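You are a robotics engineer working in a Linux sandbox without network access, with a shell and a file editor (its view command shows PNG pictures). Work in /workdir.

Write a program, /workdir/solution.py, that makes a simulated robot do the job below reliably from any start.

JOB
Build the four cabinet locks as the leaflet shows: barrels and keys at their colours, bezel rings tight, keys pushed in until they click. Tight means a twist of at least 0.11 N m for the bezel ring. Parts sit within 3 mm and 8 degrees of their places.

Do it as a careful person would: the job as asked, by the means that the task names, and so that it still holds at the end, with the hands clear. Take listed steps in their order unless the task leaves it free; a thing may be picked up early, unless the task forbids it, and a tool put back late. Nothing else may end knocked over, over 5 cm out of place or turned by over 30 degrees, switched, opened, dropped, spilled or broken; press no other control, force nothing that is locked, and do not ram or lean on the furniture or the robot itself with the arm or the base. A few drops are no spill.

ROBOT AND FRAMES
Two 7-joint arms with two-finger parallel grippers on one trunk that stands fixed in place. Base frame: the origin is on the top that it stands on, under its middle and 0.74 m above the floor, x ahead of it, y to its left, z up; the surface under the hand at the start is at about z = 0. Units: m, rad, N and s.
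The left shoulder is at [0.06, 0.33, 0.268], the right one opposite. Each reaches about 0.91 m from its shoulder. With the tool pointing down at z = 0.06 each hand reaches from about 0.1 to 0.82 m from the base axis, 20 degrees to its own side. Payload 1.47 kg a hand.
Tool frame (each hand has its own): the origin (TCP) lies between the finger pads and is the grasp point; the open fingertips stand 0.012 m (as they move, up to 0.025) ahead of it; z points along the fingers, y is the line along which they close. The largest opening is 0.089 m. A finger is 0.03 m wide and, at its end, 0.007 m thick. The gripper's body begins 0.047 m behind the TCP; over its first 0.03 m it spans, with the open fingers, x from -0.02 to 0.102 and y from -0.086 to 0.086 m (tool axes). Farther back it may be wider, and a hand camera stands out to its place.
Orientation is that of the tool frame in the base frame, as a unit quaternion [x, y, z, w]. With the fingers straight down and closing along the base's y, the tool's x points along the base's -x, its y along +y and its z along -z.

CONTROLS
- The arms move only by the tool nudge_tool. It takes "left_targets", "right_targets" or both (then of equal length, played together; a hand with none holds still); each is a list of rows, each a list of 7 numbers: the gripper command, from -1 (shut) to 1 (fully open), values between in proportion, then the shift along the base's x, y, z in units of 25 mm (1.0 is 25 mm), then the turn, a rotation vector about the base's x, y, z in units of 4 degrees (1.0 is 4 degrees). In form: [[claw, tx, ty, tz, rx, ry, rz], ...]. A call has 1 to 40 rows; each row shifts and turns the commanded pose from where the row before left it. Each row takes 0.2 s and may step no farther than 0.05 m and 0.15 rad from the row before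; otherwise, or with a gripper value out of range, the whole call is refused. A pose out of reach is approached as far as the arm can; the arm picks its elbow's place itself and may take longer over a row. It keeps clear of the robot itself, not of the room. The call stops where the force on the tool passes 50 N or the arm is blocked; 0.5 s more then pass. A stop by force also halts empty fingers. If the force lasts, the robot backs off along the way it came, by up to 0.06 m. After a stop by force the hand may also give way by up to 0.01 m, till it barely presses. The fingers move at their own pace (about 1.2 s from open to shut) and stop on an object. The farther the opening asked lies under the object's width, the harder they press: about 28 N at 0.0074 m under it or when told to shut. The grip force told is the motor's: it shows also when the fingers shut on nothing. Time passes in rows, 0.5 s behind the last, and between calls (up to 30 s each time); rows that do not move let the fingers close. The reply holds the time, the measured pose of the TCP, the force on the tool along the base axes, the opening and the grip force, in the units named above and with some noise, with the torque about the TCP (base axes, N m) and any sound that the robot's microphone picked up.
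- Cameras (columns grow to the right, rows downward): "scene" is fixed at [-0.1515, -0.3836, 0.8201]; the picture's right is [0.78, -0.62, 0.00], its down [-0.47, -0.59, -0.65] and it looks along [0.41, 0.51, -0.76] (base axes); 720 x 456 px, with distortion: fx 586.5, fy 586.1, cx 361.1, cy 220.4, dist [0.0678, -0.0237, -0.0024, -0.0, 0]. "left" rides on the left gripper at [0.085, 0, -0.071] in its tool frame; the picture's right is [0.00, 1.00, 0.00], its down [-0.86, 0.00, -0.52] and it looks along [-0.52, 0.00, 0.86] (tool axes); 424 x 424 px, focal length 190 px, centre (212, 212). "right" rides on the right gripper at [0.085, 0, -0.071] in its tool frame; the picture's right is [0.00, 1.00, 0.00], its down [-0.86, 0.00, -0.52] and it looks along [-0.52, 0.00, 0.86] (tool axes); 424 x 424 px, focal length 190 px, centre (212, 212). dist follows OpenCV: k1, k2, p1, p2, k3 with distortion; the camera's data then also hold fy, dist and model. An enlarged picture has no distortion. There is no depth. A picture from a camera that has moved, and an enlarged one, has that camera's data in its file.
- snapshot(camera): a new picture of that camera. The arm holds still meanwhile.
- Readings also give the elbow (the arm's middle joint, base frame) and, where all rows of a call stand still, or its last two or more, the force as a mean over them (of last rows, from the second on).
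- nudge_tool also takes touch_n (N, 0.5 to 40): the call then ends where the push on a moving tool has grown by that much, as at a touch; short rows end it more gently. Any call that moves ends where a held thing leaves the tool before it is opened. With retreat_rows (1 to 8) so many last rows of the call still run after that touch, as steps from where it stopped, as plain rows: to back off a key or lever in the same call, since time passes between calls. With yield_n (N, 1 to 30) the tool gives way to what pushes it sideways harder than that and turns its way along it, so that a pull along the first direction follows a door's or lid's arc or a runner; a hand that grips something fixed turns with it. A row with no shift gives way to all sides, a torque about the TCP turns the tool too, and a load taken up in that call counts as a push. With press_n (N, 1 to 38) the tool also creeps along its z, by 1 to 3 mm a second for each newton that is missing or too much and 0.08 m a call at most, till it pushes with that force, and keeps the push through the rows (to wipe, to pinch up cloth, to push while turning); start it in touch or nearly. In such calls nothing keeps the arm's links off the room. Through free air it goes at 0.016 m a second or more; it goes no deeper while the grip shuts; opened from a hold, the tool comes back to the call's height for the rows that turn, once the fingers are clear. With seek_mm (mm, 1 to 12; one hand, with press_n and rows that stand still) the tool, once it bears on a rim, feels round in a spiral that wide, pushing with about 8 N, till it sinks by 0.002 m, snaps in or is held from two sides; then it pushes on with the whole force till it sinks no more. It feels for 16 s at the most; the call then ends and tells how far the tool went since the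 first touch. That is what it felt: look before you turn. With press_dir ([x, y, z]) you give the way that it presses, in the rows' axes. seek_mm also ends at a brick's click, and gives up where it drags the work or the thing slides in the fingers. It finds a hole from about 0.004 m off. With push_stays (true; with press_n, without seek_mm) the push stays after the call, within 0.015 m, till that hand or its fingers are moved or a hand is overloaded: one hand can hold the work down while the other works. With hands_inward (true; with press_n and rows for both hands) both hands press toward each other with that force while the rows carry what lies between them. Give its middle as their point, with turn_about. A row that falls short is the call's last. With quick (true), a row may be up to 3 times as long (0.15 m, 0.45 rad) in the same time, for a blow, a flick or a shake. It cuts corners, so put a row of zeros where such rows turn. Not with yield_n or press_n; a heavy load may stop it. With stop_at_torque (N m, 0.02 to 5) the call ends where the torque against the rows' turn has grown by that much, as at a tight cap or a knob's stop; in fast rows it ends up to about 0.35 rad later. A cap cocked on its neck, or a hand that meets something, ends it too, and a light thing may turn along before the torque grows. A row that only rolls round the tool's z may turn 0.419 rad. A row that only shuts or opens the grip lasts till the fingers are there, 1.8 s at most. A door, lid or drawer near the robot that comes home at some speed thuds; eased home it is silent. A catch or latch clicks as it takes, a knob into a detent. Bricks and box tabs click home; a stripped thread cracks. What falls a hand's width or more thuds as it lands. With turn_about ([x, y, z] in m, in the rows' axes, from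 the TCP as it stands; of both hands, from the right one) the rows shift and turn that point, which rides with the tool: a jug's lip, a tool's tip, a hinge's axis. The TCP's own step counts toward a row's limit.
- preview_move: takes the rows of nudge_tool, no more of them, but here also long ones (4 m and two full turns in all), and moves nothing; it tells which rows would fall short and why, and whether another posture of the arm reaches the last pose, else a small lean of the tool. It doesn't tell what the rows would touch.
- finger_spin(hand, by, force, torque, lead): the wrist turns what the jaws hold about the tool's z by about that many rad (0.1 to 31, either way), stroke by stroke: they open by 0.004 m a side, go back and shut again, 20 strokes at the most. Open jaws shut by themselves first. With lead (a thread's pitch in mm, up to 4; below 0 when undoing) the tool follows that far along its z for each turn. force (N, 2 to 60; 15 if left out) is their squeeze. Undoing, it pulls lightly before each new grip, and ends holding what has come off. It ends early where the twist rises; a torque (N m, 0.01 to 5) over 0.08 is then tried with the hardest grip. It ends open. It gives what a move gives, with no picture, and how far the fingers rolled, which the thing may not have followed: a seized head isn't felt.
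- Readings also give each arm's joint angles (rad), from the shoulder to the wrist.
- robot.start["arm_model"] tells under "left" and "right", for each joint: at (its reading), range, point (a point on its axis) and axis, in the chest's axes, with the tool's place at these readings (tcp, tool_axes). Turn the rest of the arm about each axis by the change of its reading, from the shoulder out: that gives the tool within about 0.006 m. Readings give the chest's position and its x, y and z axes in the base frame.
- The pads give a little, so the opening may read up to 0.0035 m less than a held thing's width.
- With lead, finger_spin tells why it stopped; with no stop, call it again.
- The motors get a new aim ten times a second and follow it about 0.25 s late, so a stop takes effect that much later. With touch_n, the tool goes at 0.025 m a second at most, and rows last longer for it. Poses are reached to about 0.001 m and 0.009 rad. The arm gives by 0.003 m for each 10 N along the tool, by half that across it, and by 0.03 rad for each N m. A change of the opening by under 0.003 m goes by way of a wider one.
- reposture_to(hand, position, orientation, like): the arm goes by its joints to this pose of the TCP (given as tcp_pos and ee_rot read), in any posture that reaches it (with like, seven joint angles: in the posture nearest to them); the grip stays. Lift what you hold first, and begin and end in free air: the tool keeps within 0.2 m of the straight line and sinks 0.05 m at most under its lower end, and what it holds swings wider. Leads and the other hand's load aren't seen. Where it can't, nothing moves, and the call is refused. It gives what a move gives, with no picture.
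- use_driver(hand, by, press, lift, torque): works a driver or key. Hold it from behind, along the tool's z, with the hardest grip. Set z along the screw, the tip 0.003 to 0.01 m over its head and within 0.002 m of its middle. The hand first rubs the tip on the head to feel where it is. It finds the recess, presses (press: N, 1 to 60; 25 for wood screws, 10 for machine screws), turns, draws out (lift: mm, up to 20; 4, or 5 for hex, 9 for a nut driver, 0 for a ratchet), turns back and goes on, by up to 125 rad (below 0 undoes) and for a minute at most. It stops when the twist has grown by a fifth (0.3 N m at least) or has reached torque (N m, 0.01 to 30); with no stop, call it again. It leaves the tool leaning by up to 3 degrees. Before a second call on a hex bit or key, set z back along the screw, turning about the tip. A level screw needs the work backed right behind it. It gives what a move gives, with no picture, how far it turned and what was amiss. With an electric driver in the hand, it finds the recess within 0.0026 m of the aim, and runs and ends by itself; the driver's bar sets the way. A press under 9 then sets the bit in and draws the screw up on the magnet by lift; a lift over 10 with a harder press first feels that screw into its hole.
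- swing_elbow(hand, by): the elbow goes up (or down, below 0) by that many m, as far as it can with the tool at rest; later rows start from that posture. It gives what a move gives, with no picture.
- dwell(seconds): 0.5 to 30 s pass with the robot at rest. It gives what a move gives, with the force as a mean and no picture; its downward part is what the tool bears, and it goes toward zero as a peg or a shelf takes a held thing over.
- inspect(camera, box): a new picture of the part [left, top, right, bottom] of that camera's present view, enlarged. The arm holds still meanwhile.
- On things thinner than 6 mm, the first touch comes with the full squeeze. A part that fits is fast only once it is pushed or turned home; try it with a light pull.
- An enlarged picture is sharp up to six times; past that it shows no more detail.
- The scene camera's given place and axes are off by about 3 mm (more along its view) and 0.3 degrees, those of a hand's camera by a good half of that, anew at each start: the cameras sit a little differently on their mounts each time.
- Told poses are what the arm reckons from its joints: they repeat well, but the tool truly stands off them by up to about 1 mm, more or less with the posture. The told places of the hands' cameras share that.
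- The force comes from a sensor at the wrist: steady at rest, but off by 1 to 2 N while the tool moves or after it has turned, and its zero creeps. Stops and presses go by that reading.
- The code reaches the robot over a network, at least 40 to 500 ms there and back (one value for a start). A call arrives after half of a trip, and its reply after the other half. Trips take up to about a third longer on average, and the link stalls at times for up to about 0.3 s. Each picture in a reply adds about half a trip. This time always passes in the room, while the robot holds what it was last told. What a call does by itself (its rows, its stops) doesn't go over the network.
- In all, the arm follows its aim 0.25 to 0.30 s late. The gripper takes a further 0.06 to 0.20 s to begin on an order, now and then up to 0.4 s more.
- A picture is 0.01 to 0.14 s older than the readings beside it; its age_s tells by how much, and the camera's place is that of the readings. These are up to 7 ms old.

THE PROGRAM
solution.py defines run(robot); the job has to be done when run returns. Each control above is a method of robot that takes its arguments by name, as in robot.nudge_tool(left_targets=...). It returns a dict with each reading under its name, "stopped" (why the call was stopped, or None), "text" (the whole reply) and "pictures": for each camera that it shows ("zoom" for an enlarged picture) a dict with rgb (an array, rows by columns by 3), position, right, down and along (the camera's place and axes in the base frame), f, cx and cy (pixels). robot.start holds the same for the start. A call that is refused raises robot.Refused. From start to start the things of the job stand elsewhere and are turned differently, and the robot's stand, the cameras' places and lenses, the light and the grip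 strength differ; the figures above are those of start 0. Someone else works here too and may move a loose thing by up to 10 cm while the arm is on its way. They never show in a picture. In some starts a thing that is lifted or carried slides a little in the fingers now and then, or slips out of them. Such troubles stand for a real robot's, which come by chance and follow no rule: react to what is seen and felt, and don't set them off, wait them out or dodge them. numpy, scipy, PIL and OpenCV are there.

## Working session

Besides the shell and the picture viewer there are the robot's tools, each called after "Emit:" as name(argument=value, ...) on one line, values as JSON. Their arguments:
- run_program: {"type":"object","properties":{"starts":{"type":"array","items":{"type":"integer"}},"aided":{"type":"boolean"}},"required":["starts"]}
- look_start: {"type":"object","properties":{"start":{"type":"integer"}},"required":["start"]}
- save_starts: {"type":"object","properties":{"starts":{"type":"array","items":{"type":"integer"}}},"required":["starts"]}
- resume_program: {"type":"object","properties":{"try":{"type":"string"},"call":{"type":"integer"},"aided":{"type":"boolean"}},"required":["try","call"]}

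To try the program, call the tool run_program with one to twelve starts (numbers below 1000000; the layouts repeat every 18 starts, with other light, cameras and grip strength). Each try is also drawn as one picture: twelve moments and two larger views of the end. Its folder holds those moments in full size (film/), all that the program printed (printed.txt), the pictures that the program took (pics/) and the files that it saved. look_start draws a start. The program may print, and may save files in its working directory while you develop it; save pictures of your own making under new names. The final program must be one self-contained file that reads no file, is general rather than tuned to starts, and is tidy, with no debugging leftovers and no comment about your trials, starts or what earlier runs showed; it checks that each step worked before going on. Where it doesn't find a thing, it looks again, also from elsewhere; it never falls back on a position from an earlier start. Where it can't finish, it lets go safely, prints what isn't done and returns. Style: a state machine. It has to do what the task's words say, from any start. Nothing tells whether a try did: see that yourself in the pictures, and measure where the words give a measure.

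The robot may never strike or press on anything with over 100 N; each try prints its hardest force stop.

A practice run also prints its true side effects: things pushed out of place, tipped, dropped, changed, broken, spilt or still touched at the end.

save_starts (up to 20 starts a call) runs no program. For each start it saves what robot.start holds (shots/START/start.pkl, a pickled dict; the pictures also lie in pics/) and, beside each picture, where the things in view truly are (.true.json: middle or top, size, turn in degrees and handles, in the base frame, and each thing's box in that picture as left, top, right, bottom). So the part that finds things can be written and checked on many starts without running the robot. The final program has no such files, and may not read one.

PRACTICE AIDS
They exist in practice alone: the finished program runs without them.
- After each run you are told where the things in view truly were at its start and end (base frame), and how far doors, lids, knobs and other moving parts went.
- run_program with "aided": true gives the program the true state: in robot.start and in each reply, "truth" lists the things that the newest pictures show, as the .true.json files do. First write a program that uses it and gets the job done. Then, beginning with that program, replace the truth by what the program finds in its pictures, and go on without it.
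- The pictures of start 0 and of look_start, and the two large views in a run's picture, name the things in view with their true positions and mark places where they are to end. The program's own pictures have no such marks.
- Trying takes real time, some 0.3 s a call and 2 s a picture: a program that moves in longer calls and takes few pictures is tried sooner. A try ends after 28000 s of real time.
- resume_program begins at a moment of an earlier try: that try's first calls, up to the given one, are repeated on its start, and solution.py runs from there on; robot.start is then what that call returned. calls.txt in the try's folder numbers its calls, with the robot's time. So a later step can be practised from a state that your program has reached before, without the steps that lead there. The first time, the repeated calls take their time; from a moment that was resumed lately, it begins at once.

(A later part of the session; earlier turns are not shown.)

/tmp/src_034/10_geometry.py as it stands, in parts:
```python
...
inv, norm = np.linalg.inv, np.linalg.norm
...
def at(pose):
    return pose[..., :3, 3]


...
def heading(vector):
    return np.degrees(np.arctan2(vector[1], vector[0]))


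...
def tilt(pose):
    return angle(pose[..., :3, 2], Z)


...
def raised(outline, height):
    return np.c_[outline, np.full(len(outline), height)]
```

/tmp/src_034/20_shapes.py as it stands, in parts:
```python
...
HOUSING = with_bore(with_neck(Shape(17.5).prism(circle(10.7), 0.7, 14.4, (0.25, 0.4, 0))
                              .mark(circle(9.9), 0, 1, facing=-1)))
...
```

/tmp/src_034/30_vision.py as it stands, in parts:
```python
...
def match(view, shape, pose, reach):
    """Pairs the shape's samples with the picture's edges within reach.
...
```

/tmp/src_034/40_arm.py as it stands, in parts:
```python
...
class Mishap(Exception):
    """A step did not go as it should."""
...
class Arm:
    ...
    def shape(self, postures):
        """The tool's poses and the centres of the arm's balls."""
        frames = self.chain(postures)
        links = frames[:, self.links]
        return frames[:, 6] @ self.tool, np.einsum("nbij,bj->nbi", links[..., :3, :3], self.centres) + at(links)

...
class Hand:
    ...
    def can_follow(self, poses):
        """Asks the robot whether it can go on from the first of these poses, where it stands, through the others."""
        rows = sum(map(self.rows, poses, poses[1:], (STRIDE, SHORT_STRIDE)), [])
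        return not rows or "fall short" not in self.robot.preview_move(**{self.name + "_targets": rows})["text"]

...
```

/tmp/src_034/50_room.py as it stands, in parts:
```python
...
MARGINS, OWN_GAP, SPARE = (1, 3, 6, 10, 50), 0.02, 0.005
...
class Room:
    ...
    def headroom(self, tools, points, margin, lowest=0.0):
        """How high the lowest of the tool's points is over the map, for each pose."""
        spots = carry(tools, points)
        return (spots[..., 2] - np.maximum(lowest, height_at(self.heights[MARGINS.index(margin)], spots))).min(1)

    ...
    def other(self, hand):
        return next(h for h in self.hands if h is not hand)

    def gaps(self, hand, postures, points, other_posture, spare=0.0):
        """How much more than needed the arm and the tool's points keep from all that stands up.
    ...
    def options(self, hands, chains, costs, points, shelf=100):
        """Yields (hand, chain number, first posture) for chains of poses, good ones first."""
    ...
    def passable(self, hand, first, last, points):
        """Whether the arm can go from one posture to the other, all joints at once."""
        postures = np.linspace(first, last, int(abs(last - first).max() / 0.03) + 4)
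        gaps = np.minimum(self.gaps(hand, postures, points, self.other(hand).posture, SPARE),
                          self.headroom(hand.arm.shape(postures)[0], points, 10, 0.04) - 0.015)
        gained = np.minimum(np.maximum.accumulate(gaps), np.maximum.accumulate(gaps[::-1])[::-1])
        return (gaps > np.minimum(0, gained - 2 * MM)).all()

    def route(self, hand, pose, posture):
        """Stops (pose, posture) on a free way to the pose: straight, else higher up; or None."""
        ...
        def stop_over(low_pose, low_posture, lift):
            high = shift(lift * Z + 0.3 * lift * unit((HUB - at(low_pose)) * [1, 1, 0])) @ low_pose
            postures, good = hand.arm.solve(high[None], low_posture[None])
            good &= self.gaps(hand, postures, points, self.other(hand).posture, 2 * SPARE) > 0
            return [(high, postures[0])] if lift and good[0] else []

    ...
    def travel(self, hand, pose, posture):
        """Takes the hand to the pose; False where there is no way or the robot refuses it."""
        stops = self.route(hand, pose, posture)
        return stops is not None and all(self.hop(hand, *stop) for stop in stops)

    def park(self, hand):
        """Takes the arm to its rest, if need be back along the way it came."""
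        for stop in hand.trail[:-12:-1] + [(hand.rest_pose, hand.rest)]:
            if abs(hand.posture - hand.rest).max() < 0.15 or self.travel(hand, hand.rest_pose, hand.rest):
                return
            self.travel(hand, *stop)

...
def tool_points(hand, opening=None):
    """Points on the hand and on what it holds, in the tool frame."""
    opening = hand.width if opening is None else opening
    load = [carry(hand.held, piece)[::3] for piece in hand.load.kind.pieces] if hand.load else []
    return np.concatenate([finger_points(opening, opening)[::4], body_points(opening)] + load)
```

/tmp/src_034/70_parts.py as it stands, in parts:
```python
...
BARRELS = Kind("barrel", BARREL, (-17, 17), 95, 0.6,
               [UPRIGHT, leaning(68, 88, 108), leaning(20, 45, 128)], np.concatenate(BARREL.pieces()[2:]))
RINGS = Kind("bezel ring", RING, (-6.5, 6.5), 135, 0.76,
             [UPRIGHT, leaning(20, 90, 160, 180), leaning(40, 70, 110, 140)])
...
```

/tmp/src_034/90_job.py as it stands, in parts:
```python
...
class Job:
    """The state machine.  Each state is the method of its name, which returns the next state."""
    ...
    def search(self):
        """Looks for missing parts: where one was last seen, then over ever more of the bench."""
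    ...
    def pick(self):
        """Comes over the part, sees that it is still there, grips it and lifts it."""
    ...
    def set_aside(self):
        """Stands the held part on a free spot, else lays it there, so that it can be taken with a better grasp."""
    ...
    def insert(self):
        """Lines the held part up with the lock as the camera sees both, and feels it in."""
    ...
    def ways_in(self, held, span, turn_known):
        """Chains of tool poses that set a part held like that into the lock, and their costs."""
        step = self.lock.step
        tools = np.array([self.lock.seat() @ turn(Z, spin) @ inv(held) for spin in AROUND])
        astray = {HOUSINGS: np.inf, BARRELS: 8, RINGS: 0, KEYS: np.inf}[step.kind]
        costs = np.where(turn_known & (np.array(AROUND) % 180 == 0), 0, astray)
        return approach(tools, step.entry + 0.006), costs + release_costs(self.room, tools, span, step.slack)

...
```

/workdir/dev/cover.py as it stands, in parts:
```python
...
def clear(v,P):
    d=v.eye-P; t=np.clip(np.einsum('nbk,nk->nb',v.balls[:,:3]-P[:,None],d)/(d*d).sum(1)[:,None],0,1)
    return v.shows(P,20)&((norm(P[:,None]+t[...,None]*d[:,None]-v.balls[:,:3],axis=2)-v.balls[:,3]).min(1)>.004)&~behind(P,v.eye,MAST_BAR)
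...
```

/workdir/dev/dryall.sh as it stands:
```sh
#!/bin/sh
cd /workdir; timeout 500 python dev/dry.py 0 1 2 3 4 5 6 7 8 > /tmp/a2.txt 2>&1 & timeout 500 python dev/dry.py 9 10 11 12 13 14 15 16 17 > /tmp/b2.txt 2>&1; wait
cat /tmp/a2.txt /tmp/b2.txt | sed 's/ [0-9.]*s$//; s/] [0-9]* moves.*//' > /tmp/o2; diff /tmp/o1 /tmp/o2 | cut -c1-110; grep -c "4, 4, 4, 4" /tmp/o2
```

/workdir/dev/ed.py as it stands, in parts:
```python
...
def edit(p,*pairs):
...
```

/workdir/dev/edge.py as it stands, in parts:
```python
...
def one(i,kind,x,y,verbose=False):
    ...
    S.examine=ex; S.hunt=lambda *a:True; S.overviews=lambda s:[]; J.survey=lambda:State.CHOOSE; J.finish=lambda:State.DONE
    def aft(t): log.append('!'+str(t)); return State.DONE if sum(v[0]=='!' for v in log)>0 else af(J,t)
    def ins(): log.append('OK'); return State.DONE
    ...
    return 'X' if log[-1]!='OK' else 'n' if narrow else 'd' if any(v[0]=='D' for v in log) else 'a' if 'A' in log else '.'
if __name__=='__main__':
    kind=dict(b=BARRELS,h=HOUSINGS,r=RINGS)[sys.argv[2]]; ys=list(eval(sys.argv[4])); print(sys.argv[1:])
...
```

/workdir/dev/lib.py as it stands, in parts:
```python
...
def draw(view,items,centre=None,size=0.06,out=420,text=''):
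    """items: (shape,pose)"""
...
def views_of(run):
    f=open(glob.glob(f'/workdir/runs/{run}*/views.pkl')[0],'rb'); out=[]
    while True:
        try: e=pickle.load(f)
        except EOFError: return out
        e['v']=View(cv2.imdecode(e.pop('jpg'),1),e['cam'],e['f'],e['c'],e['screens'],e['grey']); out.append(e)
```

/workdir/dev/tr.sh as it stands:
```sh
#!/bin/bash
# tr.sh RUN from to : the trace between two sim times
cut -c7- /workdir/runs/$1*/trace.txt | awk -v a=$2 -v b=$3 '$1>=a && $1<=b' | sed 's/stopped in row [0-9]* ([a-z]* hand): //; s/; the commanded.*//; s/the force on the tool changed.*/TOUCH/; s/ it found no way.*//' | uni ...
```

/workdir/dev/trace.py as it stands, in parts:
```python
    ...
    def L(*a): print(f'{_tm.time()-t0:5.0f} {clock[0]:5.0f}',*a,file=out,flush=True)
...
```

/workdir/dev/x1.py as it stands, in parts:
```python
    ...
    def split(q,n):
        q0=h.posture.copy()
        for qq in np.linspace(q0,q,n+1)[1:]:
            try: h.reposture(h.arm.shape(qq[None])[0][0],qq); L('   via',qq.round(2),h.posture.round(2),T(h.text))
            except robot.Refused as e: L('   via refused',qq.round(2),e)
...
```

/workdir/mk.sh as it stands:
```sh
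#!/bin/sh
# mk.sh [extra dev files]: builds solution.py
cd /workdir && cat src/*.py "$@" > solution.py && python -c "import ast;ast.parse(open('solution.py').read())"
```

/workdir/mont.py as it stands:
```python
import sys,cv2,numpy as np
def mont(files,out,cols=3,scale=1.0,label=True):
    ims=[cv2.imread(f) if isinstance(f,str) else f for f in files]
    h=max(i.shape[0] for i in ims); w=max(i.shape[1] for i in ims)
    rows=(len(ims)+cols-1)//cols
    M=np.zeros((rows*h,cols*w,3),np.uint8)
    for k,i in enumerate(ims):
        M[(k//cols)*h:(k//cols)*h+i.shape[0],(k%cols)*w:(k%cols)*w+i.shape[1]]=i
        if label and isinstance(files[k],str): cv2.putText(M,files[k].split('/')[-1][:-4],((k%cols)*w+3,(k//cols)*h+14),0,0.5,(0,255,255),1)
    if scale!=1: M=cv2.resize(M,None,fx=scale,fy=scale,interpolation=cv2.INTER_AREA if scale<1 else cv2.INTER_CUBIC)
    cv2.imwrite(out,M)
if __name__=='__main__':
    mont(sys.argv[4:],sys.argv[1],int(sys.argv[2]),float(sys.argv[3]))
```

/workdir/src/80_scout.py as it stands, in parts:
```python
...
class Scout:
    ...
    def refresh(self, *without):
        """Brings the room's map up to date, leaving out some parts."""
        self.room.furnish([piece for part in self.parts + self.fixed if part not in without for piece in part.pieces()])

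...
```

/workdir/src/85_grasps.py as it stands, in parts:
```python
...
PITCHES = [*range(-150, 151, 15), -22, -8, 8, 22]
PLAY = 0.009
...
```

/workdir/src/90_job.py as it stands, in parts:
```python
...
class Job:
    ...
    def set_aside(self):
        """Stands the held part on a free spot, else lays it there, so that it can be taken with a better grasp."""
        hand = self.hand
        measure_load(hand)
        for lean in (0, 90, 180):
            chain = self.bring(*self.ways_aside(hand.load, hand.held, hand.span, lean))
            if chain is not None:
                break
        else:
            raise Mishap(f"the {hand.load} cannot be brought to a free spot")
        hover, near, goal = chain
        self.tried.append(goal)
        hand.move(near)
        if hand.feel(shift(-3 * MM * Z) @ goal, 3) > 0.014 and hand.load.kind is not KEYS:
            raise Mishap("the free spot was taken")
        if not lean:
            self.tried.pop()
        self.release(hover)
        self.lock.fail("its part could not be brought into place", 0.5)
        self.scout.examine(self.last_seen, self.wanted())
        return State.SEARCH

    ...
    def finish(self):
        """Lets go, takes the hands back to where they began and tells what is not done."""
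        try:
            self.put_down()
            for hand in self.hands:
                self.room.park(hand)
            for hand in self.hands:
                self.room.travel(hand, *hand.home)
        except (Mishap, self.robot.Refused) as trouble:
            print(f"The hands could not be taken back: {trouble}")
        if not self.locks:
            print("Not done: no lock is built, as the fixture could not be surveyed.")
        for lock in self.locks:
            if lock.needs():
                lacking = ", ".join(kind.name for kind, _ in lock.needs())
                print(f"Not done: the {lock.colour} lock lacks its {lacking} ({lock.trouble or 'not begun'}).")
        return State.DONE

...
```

```bash
cd /workdir; python - <<'E'
import sys; sys.path.insert(0,'/workdir/dev'); from ed import edit
edit('50',("""    def reach(self, options, chains, tries=25):
""","""    def back_out(self, hand):
        \"\"\"Takes an arm that has no free way to its rest back along the way it came; gives whether it moved.\"\"\"
        moved = False
        for stop in hand.trail[:-12:-1]:
            if self.route(hand, hand.rest_pose, hand.rest):
                break
            moved |= self.travel(hand, *stop)
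        return moved

    def reach(self, options, chains, tries=25):
"""),("""            if self.travel(hand, chains[index, 0], posture) and hand.can_follow(chains[index]):
""","""            go = functools.partial(self.travel, hand, chains[index, 0], posture)
            if (go() or self.back_out(hand) and go()) and hand.can_follow(chains[index]):
"""))
E
time (timeout 500 python dev/edge.py 15 b "(50,20)" "(-430,-460)" v > /tmp/a.txt 2>&1 & timeout 500 python dev/edge.py 15 r "(80,50)" "(430,460)" v > /tmp/b.txt 2>&1; wait); cat /tmp/a.txt /tmp/b.txt
```

```text
['15', 'b', '(50,20)', '(-430,-460)', 'v']
['!no hand can reach the red barrel'] [array([  28., -553.,  160.]), array([ -13., -538.,  160.])]
['!the red barrel cannot be brought to a free spot'] [array([ 146., -541.,  160.]), array([ -68., -502.,  160.])]
  50 X X
['!no hand can reach the red barrel'] [array([  63., -445.,  202.]), array([  63., -445.,  202.])]
['!the red barrel cannot be brought to a free spot'] [array([ -76., -540.,  160.]), array([  40., -454.,  206.])]
  20 X X
['15', 'r', '(80,50)', '(430,460)', 'v']
['!no hand can reach the bezel ring'] [array([176., 511., 151.]), array([126., 430., 193.])]
['!no hand can reach the bezel ring'] [array([198., 503., 151.]), array([ 61., 453., 197.])]
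  80 X X
['!no hand can reach the bezel ring'] [array([ 93., 445., 193.]), array([ 93., 445., 193.])]
['!no hand can reach the bezel ring'] [array([ 31., 453., 197.]), array([ 96., 460., 193.])]
  50 X X
real	3m10.436s
user	6m7.524s
sys	0m1.539s
```

```bash
cd /workdir; cat > /tmp/d.py <<'E'
import sys
s=open('/workdir/dev/edge.py').read(); exec(s[:s.index("if __name__")])
def carry_(J):
    h,R=J.hand,J.room; pts=tool_points(h)
    print('q',h.posture.round(2),at(h.pose),'rest',R.route(h,h.rest_pose,h.rest) is not None,[(q.round(2),R.route(h,p,q) is not None) for p,q in h.trail])
    for goal in [h.rest]+[q for p,q in h.trail[::-1][:1]]:
        Q=np.linspace(h.posture,goal,25); print((R.gaps(h,Q,pts,R.other(h).posture,SPARE)*1000).round()); print(((R.headroom(h.arm.shape(Q)[0],pts,10,.04)-.015)*1000).round())
        w=R.walls; R.walls=[]; print('nowall',(R.gaps(h,Q,pts,R.other(h).posture,SPARE)*1000).round()); R.walls=w
    raise Mishap('x')
Job.carry=carry_
one(15,BARRELS,.05,-.46); one(15,BARRELS,.035,-.44)
E
python /tmp/d.py
```

```text
q [-1.98 -0.69  0.    2.95  0.15  1.25  0.31] [ 0.0275 -0.4825  0.1156] rest True [(array([-0.67, -0.53,  0.  ,  2.19,  0.  ,  1.48, -1.2 ]), True), (array([ 0.83, -0.58,  0.  ,  2.36,  0.  ,  1.36,  0.13]), False), (array([-1.29, -0.97,  0.  ,  3.07, -0.15,  1.26, -0.53]), True), (array([-2.08, -1.04,  0.  ,  3.1 ,  0.18,  1.28,  0.64]), True)]
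[  6. -11. -25. -38. -49. -57. -59. -62. -67. -60. -48. -36. -25. -21. -15.  -8.  -5.   6.  12.  16.  21.  26.  33.  42.  52.]
[ 18.  26.  34.  43.  52.  61.  70.  79.  88.  98. 107. 117. 127. 137. 146. 156. 167. 177. 187. 197. 208. 218. 228. 239. 249.]
nowall [ 40.  51.  61.  72.  80.  80.  80.  81.  83.  85.  84.  83.  83.  83.  83.  85.  87.  90.  93.  97. 101. 106. 111. 117. 122.]
[ 6.  9. 11. 13. 16. 18. 21. 23. 26. 28. 31. 33. 31. 29. 28. 26. 25. 23. 22. 21. 19. 18. 17. 15. 14.]
[18. 18. 18. 18. 18. 18. 18. 19. 19. 18. 18. 18. 18. 18. 18. 18. 17. 17. 17. 17. 16. 16. 16. 15. 15.]
nowall [40. 40. 39. 38. 38. 37. 37. 36. 36. 35. 34. 33. 31. 29. 28. 26. 25. 23. 22. 21. 19. 18. 17. 15. 14.]
q [-2.28 -0.6   0.    2.88  0.17  1.36  0.26] [-0.0003 -0.4604  0.1238] rest True [(array([-0.67, -0.53,  0.  ,  2.19,  0.  ,  1.48, -1.2 ]), True), (array([-0.51, -0.35,  0.  ,  1.42,  0.  ,  2.08, -1.04]), True), (array([-1.9 , -1.18,  0.  ,  2.85,  0.05,  1.73,  0.2 ]), True), (array([-1.92, -0.94,  0.  ,  3.06,  0.05,  1.28,  0.15]), True), (array([-1.63, -0.95,  0.  ,  3.06, -0.06,  1.29, -0.21]), True)]
[ 23.  20.   6. -13. -31. -45. -55. -60. -64. -70. -57. -45. -32. -24. -19. -15.  -8.   1.   3.   8.  14.  20.  30.  41.  52.]
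[ 18.  25.  32.  40.  47.  56.  64.  72.  81.  90.  99. 109. 118. 128. 138. 148. 158. 168. 179. 189. 200. 211. 221. 232. 243.]
nowall [ 29.  40.  51.  61.  72.  82.  93. 100.  99.  99. 100. 102.  99.  96.  94.  93.  93.  94.  96.  98. 102. 106. 111. 116. 122.]
[23. 22. 23. 24. 25. 24. 24. 21. 18. 16. 13. 11. 10.  8.  7.  7.  6.  6.  7.  7.  8.  8.  7.  6.  6.]
[18. 17. 17. 16. 16. 15. 15. 14. 14. 13. 13. 12. 12. 11. 11. 10. 10. 10.  9.  9.  8.  8.  7.  7.  6.]
nowall [29. 28. 27. 26. 25. 24. 24. 23. 23. 23. 23. 23. 23. 23. 24. 24. 24. 24. 24. 24. 24. 24. 23. 18. 14.]
```

```bash
cd /workdir; cp /tmp/src_034/50_room.py src/50_room.py; python - <<'E'
import sys; sys.path.insert(0,'/workdir/dev'); from ed import edit
edit('50',("itertools.product(([], [middle]), pairs)","itertools.product(([], [middle], [(hand.rest_pose, hand.rest)]), pairs)"))
E
time (timeout 550 python dev/edge.py 15 b "(50,35,20)" "(-440,-460)" v > /tmp/a.txt 2>&1 & timeout 550 python dev/edge.py 8 r "(60,40)" "(425,445)" v > /tmp/b.txt 2>&1; wait); cat /tmp/a.txt /tmp/b.txt
```

```text
['15', 'b', '(50,35,20)', '(-440,-460)', 'v']
['D[108.  29.]', 'OK'] [array([ 112., -549.,  160.]), array([  95., -439.,  202.])]
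['!the red barrel cannot be brought to a free spot'] [array([ 146., -541.,  160.]), array([ -68., -502.,  160.])]
  50 d X
['!the red barrel cannot be brought to a free spot'] [array([ -28., -548.,  160.]), array([  56., -564.,  160.])]
['!the red barrel cannot be brought to a free spot'] [array([ -61., -540.,  160.]), array([  20., -446.,  206.])]
  35 X X
['!the red barrel cannot be brought to a free spot'] [array([ -76., -520.,  160.]), array([  41., -564.,  160.])]
['!the red barrel cannot be brought to a free spot'] [array([ -76., -540.,  160.]), array([  40., -454.,  206.])]
  20 X X
['8', 'r', '(60,40)', '(425,445)', 'v']
['!no hand can reach the bezel ring'] [array([147., 456., 175.]), array([103., 440., 193.])]
['OK'] [array([ 38., 570., 151.]), array([ 40., 437., 197.])]
  60 X .
['!no hand can reach the bezel ring'] [array([ 18., 550., 151.]), array([ 18., 550., 151.])]
['D[100. -27.]', 'OK'] [array([-24., 555., 151.]), array([103., 555., 151.])]
  40 X d
real	4m10.095s
user	5m40.945s
sys	0m19.455s
```

```bash
cd /workdir; cat > /tmp/d.py <<'E'
import sys
s=open('/workdir/dev/edge.py').read(); exec(s[:s.index("if __name__")])
def carry_(J):
    h,R=J.hand,J.room; pts=tool_points(h)
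    print('rest route',[(at(p),q.round(2)) for p,q in R.route(h,h.rest_pose,h.rest)])
    ch,co=J.ways_in(h.held,h.span,True); O=list(R.options([h],ch,co,tool_points(h,h.span+PLAY))); print(len(O),np.isfinite(co).sum())
    for _,i,q in O[:4]: print(q.round(2),R.route(h,ch[i,0],q) is not None,R.passable(h,h.rest,q,pts))
    raise Mishap('x')
Job.carry=carry_
one(15,BARRELS,.05,-.46); one(15,BARRELS,.035,-.44)
E
python /tmp/d.py
```

```text
rest route [(array([ 0.0422, -0.4564,  0.2156]), array([-1.99, -0.98,  0.  ,  2.78,  0.14,  1.69,  0.36])), (array([ 0.309, -0.47 ,  0.548]), array([-0.51, -0.35,  0.  ,  1.42,  0.  ,  2.08, -1.04])), (array([ 0.3102, -0.53  ,  0.348 ]), array([-0.67, -0.53,  0.  ,  2.19,  0.  ,  1.48, -1.2 ]))]
65 24
[ 1.19 -0.19  0.    2.66 -0.45  0.35 -2.34] False True
[ 1.35  0.15  0.    2.13  2.75 -0.56  0.87] False True
[1.02 0.39 0.   1.77 0.19 1.32 0.42] False True
[0.91 0.1  0.   2.22 0.48 0.93 1.13] False True
rest route [(array([ 0.0161, -0.4353,  0.2238]), array([-2.32, -0.88,  0.  ,  2.73,  0.15,  1.79,  0.3 ])), (array([ 0.309, -0.47 ,  0.548]), array([-0.51, -0.35,  0.  ,  1.42,  0.  ,  2.08, -1.04])), (array([ 0.3102, -0.53  ,  0.348 ]), array([-0.67, -0.53,  0.  ,  2.19,  0.  ,  1.48, -1.2 ]))]
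49 24
[0.98 0.53 0.   1.56 0.22 1.53 0.4 ] False True
[ 1.29 -0.21  0.    2.64 -0.87  0.47 -1.63] False True
[0.88 0.35 0.   1.84 0.41 1.32 0.7 ] False True
[0.92 0.45 0.   1.69 0.32 1.44 0.55] False True
```

```bash
cd /workdir; cp /tmp/src_034/50_room.py src/50_room.py; python - <<'E'
import sys; sys.path.insert(0,'/workdir/dev'); from ed import edit
edit('50',("""        for between, (up, down) in itertools.product(([], [middle]), pairs):
""","""        detours = [], [middle], stop_over(hand.rest_pose, hand.rest, lifts[-1])
        for between, (up, down) in itertools.product(detours, pairs):
"""))
E
time (timeout 550 python dev/edge.py 15 b "(50,35,20)" "(-440,-460)" v > /tmp/a.txt 2>&1 & timeout 550 python dev/edge.py 8 r "(0,20)" "(210,225,-430,-450)" v > /tmp/b.txt 2>&1; wait); cat /tmp/a.txt /tmp/b.txt
```

```text
['15', 'b', '(50,35,20)', '(-440,-460)', 'v']
['D[108.  29.]', 'OK'] [array([ 112., -549.,  160.]), array([  95., -439.,  202.])]
['OK'] [array([ 146., -541.,  160.]), array([ -68., -502.,  160.])]
  50 d .
['OK'] [array([ -28., -548.,  160.]), array([  20., -426.,  206.])]
['!the red barrel cannot be brought to a free spot'] [array([ -61., -540.,  160.]), array([  20., -446.,  206.])]
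  35 . X
['OK'] [array([ -76., -520.,  160.]), array([  41., -564.,  160.])]
['OK'] [array([ -76., -540.,  160.]), array([  40., -454.,  206.])]
  20 . .
['8', 'r', '(0,20)', '(210,225,-430,-450)', 'v']
['!the bezel ring cannot be brought to a free spot'] [array([ 64., 100., 151.]), array([-97., 128., 151.])]
['OK'] [array([-97., 143., 151.]), array([ 22., 100., 151.])]
   0 X . B B
['OK'] [array([ 84., 100., 151.]), array([-77., 128., 151.])]
['OK'] [array([-43., 115., 151.]), array([ 41., 225., 197.])]
  20 . . B B
real	1m22.970s
user	1m50.621s
sys	0m4.742s
```

```bash
cd /workdir; python - <<'E'
import sys; sys.path.insert(0,'/workdir/dev'); from ed import edit
edit('90',("""        else:
            raise Mishap(f"the {hand.load} cannot be brought to a free spot")
""","""        else:
            self.room.park(hand)
            raise Mishap(f"the {hand.load} cannot be brought to a free spot")
"""))
edit('dev/edge.py',("for v in log)>0 else","for v in log)>1 or 'reach' in str(t) else"))
E
time (timeout 550 python dev/edge.py 15 b "(35,)" "(-460,-210,-225)" v > /tmp/a.txt 2>&1 & timeout 550 python dev/edge.py 8 r "(0,)" "(210,)" v > /tmp/b.txt 2>&1; wait); cat /tmp/a.txt /tmp/b.txt
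time (timeout 400 python dev/edge.py 15 h "(0,-15)" "(240,210,180,150,120)" > /tmp/a.txt 2>&1 & timeout 400 python dev/edge.py 15 b "(50,20,-10)" "(-235,-205,-175,-145)" > /tmp/b.txt 2>&1; wait); cat /tmp/a.txt /tmp/b.txt
```

```text
['15', 'b', '(35,)', '(-460,-210,-225)', 'v']
['!the red barrel cannot be brought to a free spot', 'OK'] [array([ -61., -540.,  160.]), array([  20., -446.,  206.])]
['OK'] [array([ -61., -129.,  160.]), array([  98., -102.,  160.])]
['OK'] [array([ -27., -116.,  160.]), array([  98., -117.,  160.])]
  35 . . .
['8', 'r', '(0,)', '(210,)', 'v']
['!the bezel ring cannot be brought to a free spot', 'OK'] [array([ 64., 100., 151.]), array([-97., 128., 151.])]
   0 .
['15', 'h', '(0,-15)', '(240,210,180,150,120)']
   0 a . . . d
 -15 X . . . a
['15', 'b', '(50,20,-10)', '(-235,-205,-175,-145)']
  50 . . . .
  20 . . . .
 -10 . . . .
real	0m48.413s
user	0m57.469s
sys	0m4.860s

real	3m33.840s
user	6m7.052s
sys	0m2.853s
```

```bash
cd /workdir; cat > dev/x21.py <<'E'

# practice harness: after the survey, stands a part behind a column and leaves the program believing it has not moved
MAXMIS=8
def EXPERIMENT(job,L):
    G=globals(); survey0=job.survey
    def survey():
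        r=survey0(); S=job.scout; y=S.fixture[1,3]
        kind,spots=(RINGS,[(.04,.44),(.035,.445),(.04,.45),(.03,.455)]) if y>.02 else (BARRELS,[(.035,-.44)])
        spots=list(raised(np.array(spots),0)); job.lock=job.locks[0]
        job.part=p=min((q for q in S.parts if q.kind is kind and tilt(q.pose)<5),key=lambda q:norm(at(q.pose)-spots[0]))
        fs,ex,gr=G['free_spots'],S.examine,G['grasps']
        try:
            G['free_spots']=lambda room,near:spots; S.examine=lambda *a:None
            G['grasps']=lambda room,part,pit:gr(room,part,PITCHES)
            job.pick(); job.set_aside(); S.parts.append(p); S.refresh(); L('HIDDEN',p,job.last_seen)
        finally:
            G['free_spots'],S.examine,G['grasps']=fs,ex,gr; job.lock.failures=0; job.survey=survey0
        job.tried.clear()
        return r
    job.survey=survey
E
dev/dryall.sh | tail -1; ./mk.sh dev/trace.py dev/x21.py
```

```text
18
```

Emit:
run_program(starts=[15,26], aided=true)

```text
start 15: the program ran to its end; ended at 1925 s after 1050 calls; force stops 0; side effects: none; picture: runs/037_start15/film.png
truly, at the start (base frame, m): lock housing middle [0.341, 0.12, 0.018], turned 43.0 degrees; red barrel middle [0.353, -0.104, 0.017], turned -171.0 degrees; lock housing middle [0.308, 0.371, 0.018], turned 176.0 degrees; yellow barrel middle [0.083, -0.217, 0.017], turned 42.0 degrees; lock housing middle [0.021, 0.224, 0.018], turned -111.0 degrees; green barrel middle [0.405, -0.161, 0.017], turned 164.0 degrees; lock housing middle [0.351, 0.059, 0.018], turned 67.0 degrees; blue barrel middle [0.271, -0.211, 0.025], turned -63.0 degrees; bezel ring middle [0.148, 0.183, 0.011], turned -63.0 degrees; red key middle [0.249, -0.266, 0.033], turned -90.0 degrees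; bezel ring middle [0.211, 0.207, 0.015], turned 67.0 degrees; yellow key middle [0.357, -0.266, 0.033], turned -90.0 degrees; bezel ring middle [0.43, 0.302, 0.007], turned -22.0 degrees; green key middle [0.195, -0.266, 0.033], turned -90.0 degrees; bezel ring middle [0.375, 0.304, 0.012], turned -20.0 degrees; blue key middle [0.303, -0.266, 0.033], turned -90.0 degrees
truly, at the end (base frame, m): lock housing middle [0.246, 0.082, 0.028], turned 86.0 degrees; red barrel middle [0.246, 0.081, 0.032], turned 85.0 degrees; lock housing middle [0.246, -0.086, 0.028], turned 87.0 degrees; yellow barrel middle [0.246, 0.027, 0.032], turned 90.0 degrees; lock housing middle [0.246, -0.03, 0.028], turned -93.0 degrees; green barrel middle [0.246, -0.03, 0.032], turned -92.0 degrees; lock housing middle [0.246, 0.026, 0.028], turned 86.0 degrees; blue barrel middle [0.246, -0.086, 0.032], turned -92.0 degrees; bezel ring middle [0.246, 0.026, 0.045], turned 176.0 degrees; red key middle [0.247, 0.081, 0.049], turned -92.0 degrees; bezel ring middle [0.246, 0.082, 0.045], turned 22.0 degrees; yellow key middle [0.247, 0.027, 0.049], turned -90.0 degrees; bezel ring middle [0.246, -0.086, 0.045], turned -89.0 degrees; green key middle [0.246, -0.03, 0.049], turned -94.0 degrees; bezel ring middle [0.246, -0.03, 0.045], turned -131.0 degrees; blue key middle [0.247, -0.086, 0.049], turned -90.0 degrees

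start 26: the program ran to its end; ended at 1988 s after 1175 calls; force stops 0; side effects: none; picture: runs/037_start26/film.png
truly, at the start (base frame, m): lock housing middle [0.367, 0.103, 0.018], turned 99.0 degrees; red barrel middle [0.293, -0.142, 0.025], turned 86.0 degrees; lock housing middle [0.148, 0.159, 0.018], turned -90.0 degrees; lock housing middle [0.193, -0.087, 0.018], turned -86.0 degrees; green barrel middle [0.332, -0.16, 0.025], turned -152.0 degrees; lock housing middle [0.304, -0.028, 0.018], turned -109.0 degrees; blue barrel middle [0.228, -0.178, 0.025], turned 157.0 degrees; red key middle [0.249, -0.216, 0.033], turned -90.0 degrees; bezel ring middle [0.226, 0.237, 0.015], turned 117.0 degrees; yellow key middle [0.357, -0.216, 0.033], turned -90.0 degrees; bezel ring middle [0.254, 0.296, 0.015], turned 56.0 degrees; green key middle [0.195, -0.216, 0.033], turned -90.0 degrees; bezel ring middle [0.383, 0.221, 0.012], turned -29.0 degrees; blue key middle [0.303, -0.216, 0.033], turned -90.0 degrees; cabinet lock leaflet middle [0.568, 0.104, 0.133], turned -92.0 degrees
truly, at the end (base frame, m): lock housing middle [0.246, -0.036, 0.028], turned 86.0 degrees; red barrel middle [0.246, 0.133, 0.032], turned 89.0 degrees; lock housing middle [0.246, 0.02, 0.028], turned -93.0 degrees; lock housing middle [0.246, 0.076, 0.028], turned -93.0 degrees; green barrel middle [0.246, 0.02, 0.032], turned -90.0 degrees; lock housing middle [0.246, 0.132, 0.028], turned -94.0 degrees; blue barrel middle [0.246, -0.036, 0.032], turned 89.0 degrees; bezel ring middle [0.246, -0.036, 0.045], turned -65.0 degrees; red key middle [0.247, 0.133, 0.049], turned -90.0 degrees; bezel ring middle [0.246, 0.132, 0.045], turned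 96.0 degrees; yellow key middle [0.246, 0.076, 0.049], turned -90.0 degrees; bezel ring middle [0.246, 0.02, 0.045], turned 9.0 degrees; green key middle [0.247, 0.019, 0.049], turned -90.0 degrees; bezel ring middle [0.246, 0.076, 0.045], turned 5.0 degrees; blue key middle [0.246, -0.036, 0.049], turned -90.0 degrees; cabinet lock leaflet middle [0.568, 0.104, 0.133], turned -92.0 degrees
truly, parts that move: flat box lid flap turns from 90 (shut) to 0 (open) degrees: 0 at the start, 0 to 0 on the way, 0 at the end
```

```bash
cd /workdir; ./mk.sh; cp -r src /tmp/src_037; for n in 15 26; do echo == $n; grep -E "HIDDEN|HARNESS|MISHAP|END|SEARCH|DRAG|SET_ASIDE|posture off" runs/037_start$n/trace.txt | cut -c1-150| head -30; done; awk 'length>120' solution.py; md5sum solution.py; grep -nE "open\(|pickle|import |print\(" solution.py
```

```text
== 15
  386   341 SET_ASIDE #197 red yellow barrel
  410   360 HIDDEN yellow barrel [ 0.03498948 -0.44014179  0.01740416]
  620   520 MISHAP the housing does not sit in its place
  634   530 SEARCH #324 green housing
  840   699 MISHAP the yellow barrel is not where it was
  846   705 SEARCH #443 yellow yellow barrel
 2255  1925 END mishaps 2 cpu 111 MB 296 [4, 4, 4, 4]
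== 26
  346   284 SET_ASIDE #196 red bezel ring
  353   287 MISHAP the left arm was stopped: stopped (left hand): the held thing left the tool; the commanded pose is now the measured one
  367   298 SEARCH #207 red bezel ring
 2447  1988 END mishaps 1 cpu 224 MB 296 [4, 4, 4, 4]
00d6d31fdcd46f63655e8bc9c70dfa9d  solution.py
8:import collections
9:import enum
10:import functools
11:import itertools
13:import cv2
14:import numpy as np
15:from scipy.linalg import block_diag
16:from scipy.spatial.distance import cdist
17:from scipy.spatial.transform import Rotation
2103:            print(f"The hands could not be taken back: {trouble}")
2105:            print("Not done: no lock is built, as the fixture could not be surveyed.")
2109:                print(f"Not done: the {lock.colour} lock lacks its {lacking} ({lock.trouble or 'not begun'}).")
```

```bash
cd /workdir; grep -E "note.*ring|grasp left" runs/037_start26/trace.txt | cut -c1-150 | head -14; dev/tr.sh 037_start15 480 560 | cut -c1-150
```

```text
  145   126   note #83 bezel ring [226.3, 236.7, 14.5] tilt 0.0 yaw -77.7 0.92
  155   133   note #89 bezel ring [253.8, 295.6, 14.5] tilt 0.0 yaw -8.6 0.91
  167   142   note #95 bezel ring [383.0, 220.7, 12.4] tilt 24.7 yaw -54.3 0.82
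  194   163   note #108 bezel ring [139.6, 388.2, 6.5] tilt 0.0 yaw 57.1 0.93
  336   275   grasp left [149.8, 393.5, 30.9] tilt 150.0 yaw 27.1 held [2.2, 0.0, 26.9] tilt 150.0 yaw -33.7 q [-0.54, -0.48, -0.0, 2.88, -0.03, 1.26,
 1094   872   note #540 bezel ring [378.4, 505.2, 14.4] tilt 90.3 yaw -25.3 0.63
 1101   879   grasp left [303.4, -29.2, 44.5] tilt 180.0 yaw 51.2 held [0.0, 0.0, 27.0] tilt 180.0 yaw 180.0 q [0.97, 0.05, 0.01, 2.34, 0.0, 0.76, 1.8
 1145   912   grasp left [192.9, -86.7, 44.5] tilt 180.0 yaw -67.1 held [0.0, 0.0, 27.0] tilt 180.0 yaw 105.0 q [1.19, 0.06, 0.07, 2.33, -0.0, 0.75, 0
 1389  1148   grasp left [227.5, -178.0, 54.7] tilt 180.0 yaw -94.4 held [0.0, -0.0, 29.7] tilt 180.0 yaw -135.0 q [1.25, 0.33, -0.0, 1.92, 0.0, 0.89,
 1767  1458   grasp left [256.4, 295.2, 37.3] tilt 172.0 yaw -8.6 held [0.6, 0.0, 23.0] tilt 172.0 yaw -0.0 q [0.17, -0.67, 0.0, 2.96, 0.0, 0.99, 0.02
 1943  1587   grasp left [365.0, 511.5, 29.2] tilt 164.7 yaw 154.7 held [-10.3, 0.0, 18.2] tilt 105.0 yaw -0.0 q [-0.66, -0.25, -0.02, 2.75, 0.45, 0.5
 2324  1855   grasp left [196.1, -216.3, 65.9] tilt 172.0 yaw -0.2 held [1.0, 0.0, 17.9] tilt 172.0 yaw -0.0 q [1.25, 0.44, 0.01, 1.72, 0.15, 1.03, 1.
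 2384  1919   grasp left [302.5, -216.3, 66.0] tilt 180.0 yaw 179.7 held [-0.0, 0.0, 18.0] tilt 180.0 yaw -180.0 q [1.11, 0.52, 0.05, 1.6, -0.03, 1.02
  481   ! 295 nudge_tool TOUCH
  481   feel #295 left 9.4 off [3.6, -2.3] F [0.3, 0.2, -0.2] w 20.8
  486   ! 298 nudge_tool TOUCH
  486   feel #298 left 9.2 off [2.9, -2.8] F [0.1, 0.1, -0.5] w 20.8
  491   feel #301 left 6.4 off [3.4, -3.7] F [2.5, -2.5, 10.2] w 20.8
  496   landed off [0.9, -0.2, 1.4]
  496 CHECK #304 green housing
  504   check #310 housing [-1.2, 6.0, -34.9] tilt 1.3 yaw -1.4 0.00
  511   check #313 housing [-0.0, 5.8, -37.0] tilt 2.1 yaw 1.8 0.01
  520   check #317 housing [6.3, 6.8, -24.0] tilt 4.6 yaw -3.1 0.09
  520 MISHAP the housing does not sit in its place
  520 RECOVER #317 green housing
  530   note #324 housing [249.4, -35.0, 33.3] tilt 60.6 yaw -56.3 0.64
  530   examined #324 [245.3, -30.0, 27.5]
  530 SEARCH #324 green housing
  530 PICK #324 green housing
  539   grasp right [260.8, -52.2, 51.8] tilt 119.4 yaw 123.7 held [-6.0, 0.0, 27.0] tilt 180.0 yaw 180.0 q [0.35, 0.06, -0.18, 2.55, 0.98, 1.33, -2.6
  542   sight #329 housing [0.3, -0.2, -0.0] 0.74
  546   feel #331 left -0.1 off [0.3, 0.0] F [0.0, 0.0, 0.0] w 30.4
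  547   shut 20.8 F [-0.1, -0.3, 0.3]
  550 CARRY #334 green housing
  552   fit_spin 0.75 yaw 8.6
  552   load #336 [-0.5, 0.2, -0.0] swing 0.4 True
  556 INSERT #339 green housing
  557   fit_spin 0.36 yaw -1.6
  557   load #341 [-0.4, -0.0, 0.3] swing 0.3 True
  559   sight #343 nest [0.4, 0.5, -0.0] 0.86
```

```bash
cd /workdir; dev/tr.sh 037_start15 425 497 | cut -c1-170; echo; dev/tr.sh 032_start141 385 430 | cut -c1-170; ls runs/033_start141; cat runs/033_start141/printed.txt | head -40
```

```text
  426   sight #257 nest [0.2, -0.6, -0.0] 0.87
  431   feel #259 left 2.9 off [-0.3, 0.4] F [-1.5, 2.2, 5.4] w 20.8
  435 CHECK #262 yellow housing
  442   check #268 housing [0.3, -0.5, 0.1] tilt 0.1 yaw -6.3 0.83
  442 PICK #268 green housing
  447   grasp left [24.9, 215.4, 49.5] tilt 150.0 yaw -64.3 held [8.0, 0.0, 32.4] tilt 150.0 yaw 76.9 q [1.46, -0.57, -0.0, 2.88, 0.16, 1.33, 0.25]
  449   sight #273 housing [-0.1, -0.2, -0.0] 0.71
  454   feel #275 left -0.4 off [0.4, -0.1] F [0.0, 0.3, 0.2] w 30.1
  455   shut 20.8 F [0.0, 0.0, 0.5]
  458 CARRY #278 green housing
  459   fit_spin 0.82 yaw -12.3
  459   load #280 [-0.1, 0.1, -0.2] swing 0.5 True
  463 INSERT #283 green housing
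  465   fit_spin 0.74 yaw -1.1
  465   load #285 [-0.1, 0.1, 0.1] swing 0.1 True
  467   sight #287 nest [0.6, -0.7, 0.0] 0.90
  471   ! 289 nudge_tool TOUCH
  471   feel #289 left 11.4 off [0.4, -0.9] F [0.9, 0.0, 0.1] w 20.8
  476   ! 292 nudge_tool TOUCH
  476   feel #292 left 11.2 off [1.1, -0.7] F [1.0, -0.4, 0.0] w 20.8
  481   ! 295 nudge_tool TOUCH
  481   feel #295 left 9.4 off [3.6, -2.3] F [0.3, 0.2, -0.2] w 20.8
  486   ! 298 nudge_tool TOUCH
  486   feel #298 left 9.2 off [2.9, -2.8] F [0.1, 0.1, -0.5] w 20.8
  491   feel #301 left 6.4 off [3.4, -3.7] F [2.5, -2.5, 10.2] w 20.8
  496   landed off [0.9, -0.2, 1.4]
  496 CHECK #304 green housing

  385   feel #255 left 0.1 off [-0.0, 0.4] F [-0.4, -0.2, 0.2] w 30.0
  386   shut 20.7 F [0.1, -0.4, 0.6]
  388 CARRY #258 green housing
  390   fit_spin 0.84 yaw -14.1
  390   load #260 [-0.3, -0.1, -0.1] swing 0.1 True
  393 INSERT #263 green housing
  394   fit_spin 0.71 yaw -0.6
  394   load #265 [0.0, 0.0, -0.0] swing 0.3 True
  396   sight #267 nest [0.6, -0.5, -0.0] 0.91
  400   ! 269 nudge_tool TOUCH
  400   feel #269 left 10.6 off [0.8, -1.1] F [1.2, -0.6, -0.2] w 20.7
  404   ! 272 nudge_tool TOUCH
  404   feel #272 left 11.0 off [1.2, -1.2] F [1.2, 0.0, 1.1] w 20.7
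  409   ! 275 nudge_tool TOUCH
  409   feel #275 left 9.3 off [3.8, -3.0] F [0.2, 0.6, -0.2] w 20.7
  410   landed off [3.8, -3.2, 0.4]
  411   landed off [3.2, -2.8, -0.5]
  414   feel #278 left 5.4 off [7.6, -6.1] F [4.4, -2.8, 8.5] w 20.7
  417   landed off [4.0, -2.3, 0.1]
  417 CHECK #281 green housing
  424   check #287 housing [7.0, -2.3, -16.9] tilt 1.6 yaw 2.5 0.07
  430   check #290 housing [5.0, -7.9, -1.9] tilt 4.7 yaw -1.9 0.00
calls.txt
film
film.png
printed.txt
solution.py
time_s: 408.9
left_tcp_pos: [0.2568, -0.0408, 0.0657]
left_ee_rot: [0.886, -0.385, -0.234, -0.106]
left_contact_force: [0.2, 0.6, -0.2]
left_torque: [-0.08, -0.04, 0.03]
left_grip_width: 0.0207
left_grip_force: 27.8
left_joint angles: [1.0, 0.463, 0.033, 1.901, 0.087, 1.29, 0.169]
left_elbow: [0.154, 0.1789, 0.5068]
right_tcp_pos: [0.3104, -0.5298, 0.348]
right_ee_rot: [0.966, 0.259, 0.001, 0.0]
right_contact_force: [0.0, -0.4, 0.0]
right_torque: [0.06, 0.0, -0.01]
right_grip_width: 0.03
right_grip_force: 0.0
right_joint angles: [-0.637, -0.534, -0.026, 2.19, -0.012, 1.484, -1.183]
right_elbow: [-0.0242, -0.269, 0.5468]
left joints allow a turn about the tool's z of: [4.014, -3.316]
chest position: [0.0, -0.0001, 0.268]
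chest axes: [[1.0, 0.0, 0.0], [0.0, 1.0, 0.0], [0.0, 0.0, 1.0]]
stopped in row 10 (left hand): the force on the tool changed by as much as was asked; the commanded pose now lies on the row's line, as far along as the tool got
```

```bash
cd /workdir; cat > /tmp/d.py <<'E'
exec(open('/workdir/dev/lib.py').read())
ims=[]
for e in views_of('037_start15'):
    if 272<=e['n']<=288:
        po=e['pose']@e['held']; v=e['v']
        print(e['n'],e['tag'],'tool',at(e['pose']),'aim',at(e['aim']),'yaw',round(heading(e['pose'][:3,0])),'held',at(po),round(heading(po[:3,0]),1),round(tilt(po),1),'eye',v.eye,'pt',e['point'])
        print('   ',[(t['centre'],t['yaw'],t['tilt']) for t in e['truth'] or [] if 'housing' in t['name']])
        ims.append(draw(v,[(HOUSING,po)] if e['load'] else [],out=520,text=str(e['n'])))
cv2.imwrite('/tmp/m.png',np.hstack(ims[1:]))
E
python /tmp/d.py; grep fixture runs/037_start15/trace.txt runs/032_start141/trace.txt
```

```text
273 pick tool [0.0405 0.1839 0.1195] aim [0.0401 0.1839 0.1195] yaw -64 held [0.0344 0.1963 0.0965] -160.6 29.7 eye [0.0869 0.0862 0.1386] pt [0.0209 0.2238 0.0175]
    [([0.246, 0.082, 0.028], 87.0, 0), ([0.308, 0.371, 0.018], 176.0, 0), ([0.021, 0.224, 0.018], -111.0, 0), ([0.246, 0.026, 0.028], 86.0, 0)]
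280 carry tool [0.0395 0.1831 0.1193] aim [0.0394 0.1834 0.1195] yaw -65 held [0.0355 0.1916 0.0876] -140.2 0.0 eye [0.0849 0.0848 0.1381] pt [0.0357 0.1914 0.0881]
    [([0.246, 0.082, 0.028], 87.0, 0), ([0.308, 0.371, 0.018], 176.0, 0), ([0.036, 0.192, 0.088], -111.0, 0), ([0.246, 0.026, 0.028], 86.0, 0)]
285 insert tool [ 0.2736 -0.0657  0.1291] aim [ 0.273  -0.0658  0.1289] yaw -53 held [ 0.2677 -0.0582  0.0977] 179.9 0.2 eye [ 0.3389 -0.1521  0.1474] pt [ 0.2681 -0.0584  0.0976]
    [([0.246, 0.082, 0.028], 87.0, 0), ([0.308, 0.371, 0.018], 176.0, 0), ([0.268, -0.057, 0.097], -98.0, 0), ([0.246, 0.026, 0.028], 86.0, 0)]
287 insert tool [ 0.2736 -0.0657  0.1291] aim [ 0.273  -0.0658  0.1289] yaw -53 held [ 0.2676 -0.0581  0.0976] 179.9 0.3 eye [ 0.3389 -0.1521  0.1474] pt [ 0.2453 -0.03    0.022 ]
    [([0.246, 0.082, 0.028], 87.0, 0), ([0.308, 0.371, 0.018], 176.0, 0), ([0.268, -0.057, 0.097], -98.0, 0), ([0.246, 0.026, 0.028], 86.0, 0)]
runs/037_start15/trace.txt:  128   127   fixture [245.4, -2.0, 0.0] tilt 0.0 yaw -0.1 ['red', 'yellow', 'green', 'blue']
runs/032_start141/trace.txt:  140   115   fixture [246.1, -2.0, 0.0] tilt 0.0 yaw 0.2 ['red', 'yellow', 'green', 'blue']
```

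View /tmp/m.png

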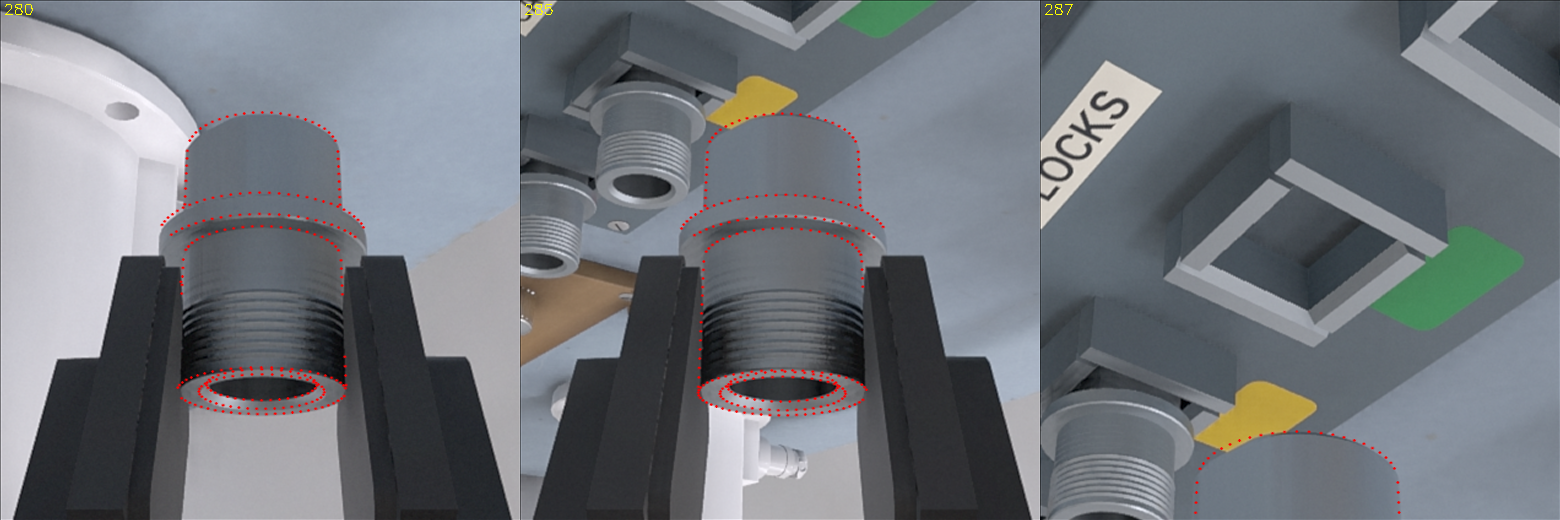

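```bash
cd /workdir; python - <<'E'
import glob,re,collections
R=collections.defaultdict(list)
for f in sorted(glob.glob('runs/0[123]*/trace.txt')):
    if int(f[5:8])<19: continue
    st=None;g=None;cur=None
    for l in open(f):
        m=re.search(r'grasp .* held \[.*?\] tilt ([\d.]+)',l)
        if m: g=180-round(float(m[1]))
        m=re.match(r'\s*\d+\s+\d+ ([A-Z_]+) #\d+ (.*)',l)
        if m:
            cur=None
            if m[1]=='INSERT': cur=[f[5:-10],0]; R[(m[2].split()[-1],g)].append(cur)
        if cur and '  feel' in l: cur[1]+=1
for k in sorted(R):
    v=R[k]; print(k,len(v),[tuple(x) for x in v if x[1]>1][:8])
E
```

```text
('barrel', 0) 218 []
('barrel', 8) 2 []
('barrel', 15) 7 []
('barrel', 22) 2 []
('barrel', 30) 6 []
('barrel', 45) 3 []
('barrel', 60) 1 []
('barrel', 75) 1 []
('housing', 0) 214 [('019_start98', 7), ('021_start103', 6), ('021_start95', 3), ('021_start97', 3), ('022_start114', 3), ('024_start109', 2), ('024_start124', 2), ('029_start13', 11)]
('housing', 8) 13 []
('housing', 15) 5 [('021_start95', 3), ('029_start10', 3), ('036_start26', 3)]
('housing', 22) 9 [('021_start102', 2), ('022_start118', 3), ('030_start10', 11), ('030_start10', 11)]
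('housing', 30) 16 [('021_start105', 2), ('030_start16', 2), ('030_start17', 11), ('031_start10', 11), ('031_start10', 11), ('032_start141', 4), ('036_start15', 3), ('037_start15', 5)]
('key', 0) 192 [('023_start109', 2), ('023_start109', 9), ('023_start109', 9), ('023_start109', 9), ('023_start109', 9), ('023_start109', 9), ('023_start109', 9), ('023_start109', 9)]
('key', 8) 12 []
('key', 15) 4 []
('key', 30) 10 [('029_start8', 7), ('030_start13', 4), ('030_start13', 5), ('030_start5', 2), ('031_start10', 3), ('031_start12', 8), ('031_start16', 4)]
('key', 45) 4 [('031_start10', 4), ('031_start17', 9)]
('key', 60) 21 []
('ring', 0) 179 [('030_start10', 5), ('030_start10', 5), ('030_start10', 5), ('030_start10', 5), ('030_start10', 5)]
('ring', 8) 25 [('030_start10', 5)]
('ring', 15) 14 []
('ring', 22) 5 []
('ring', 30) 4 []
('ring', 45) 1 []
('ring', 60) 5 []
('ring', 75) 3 []
```

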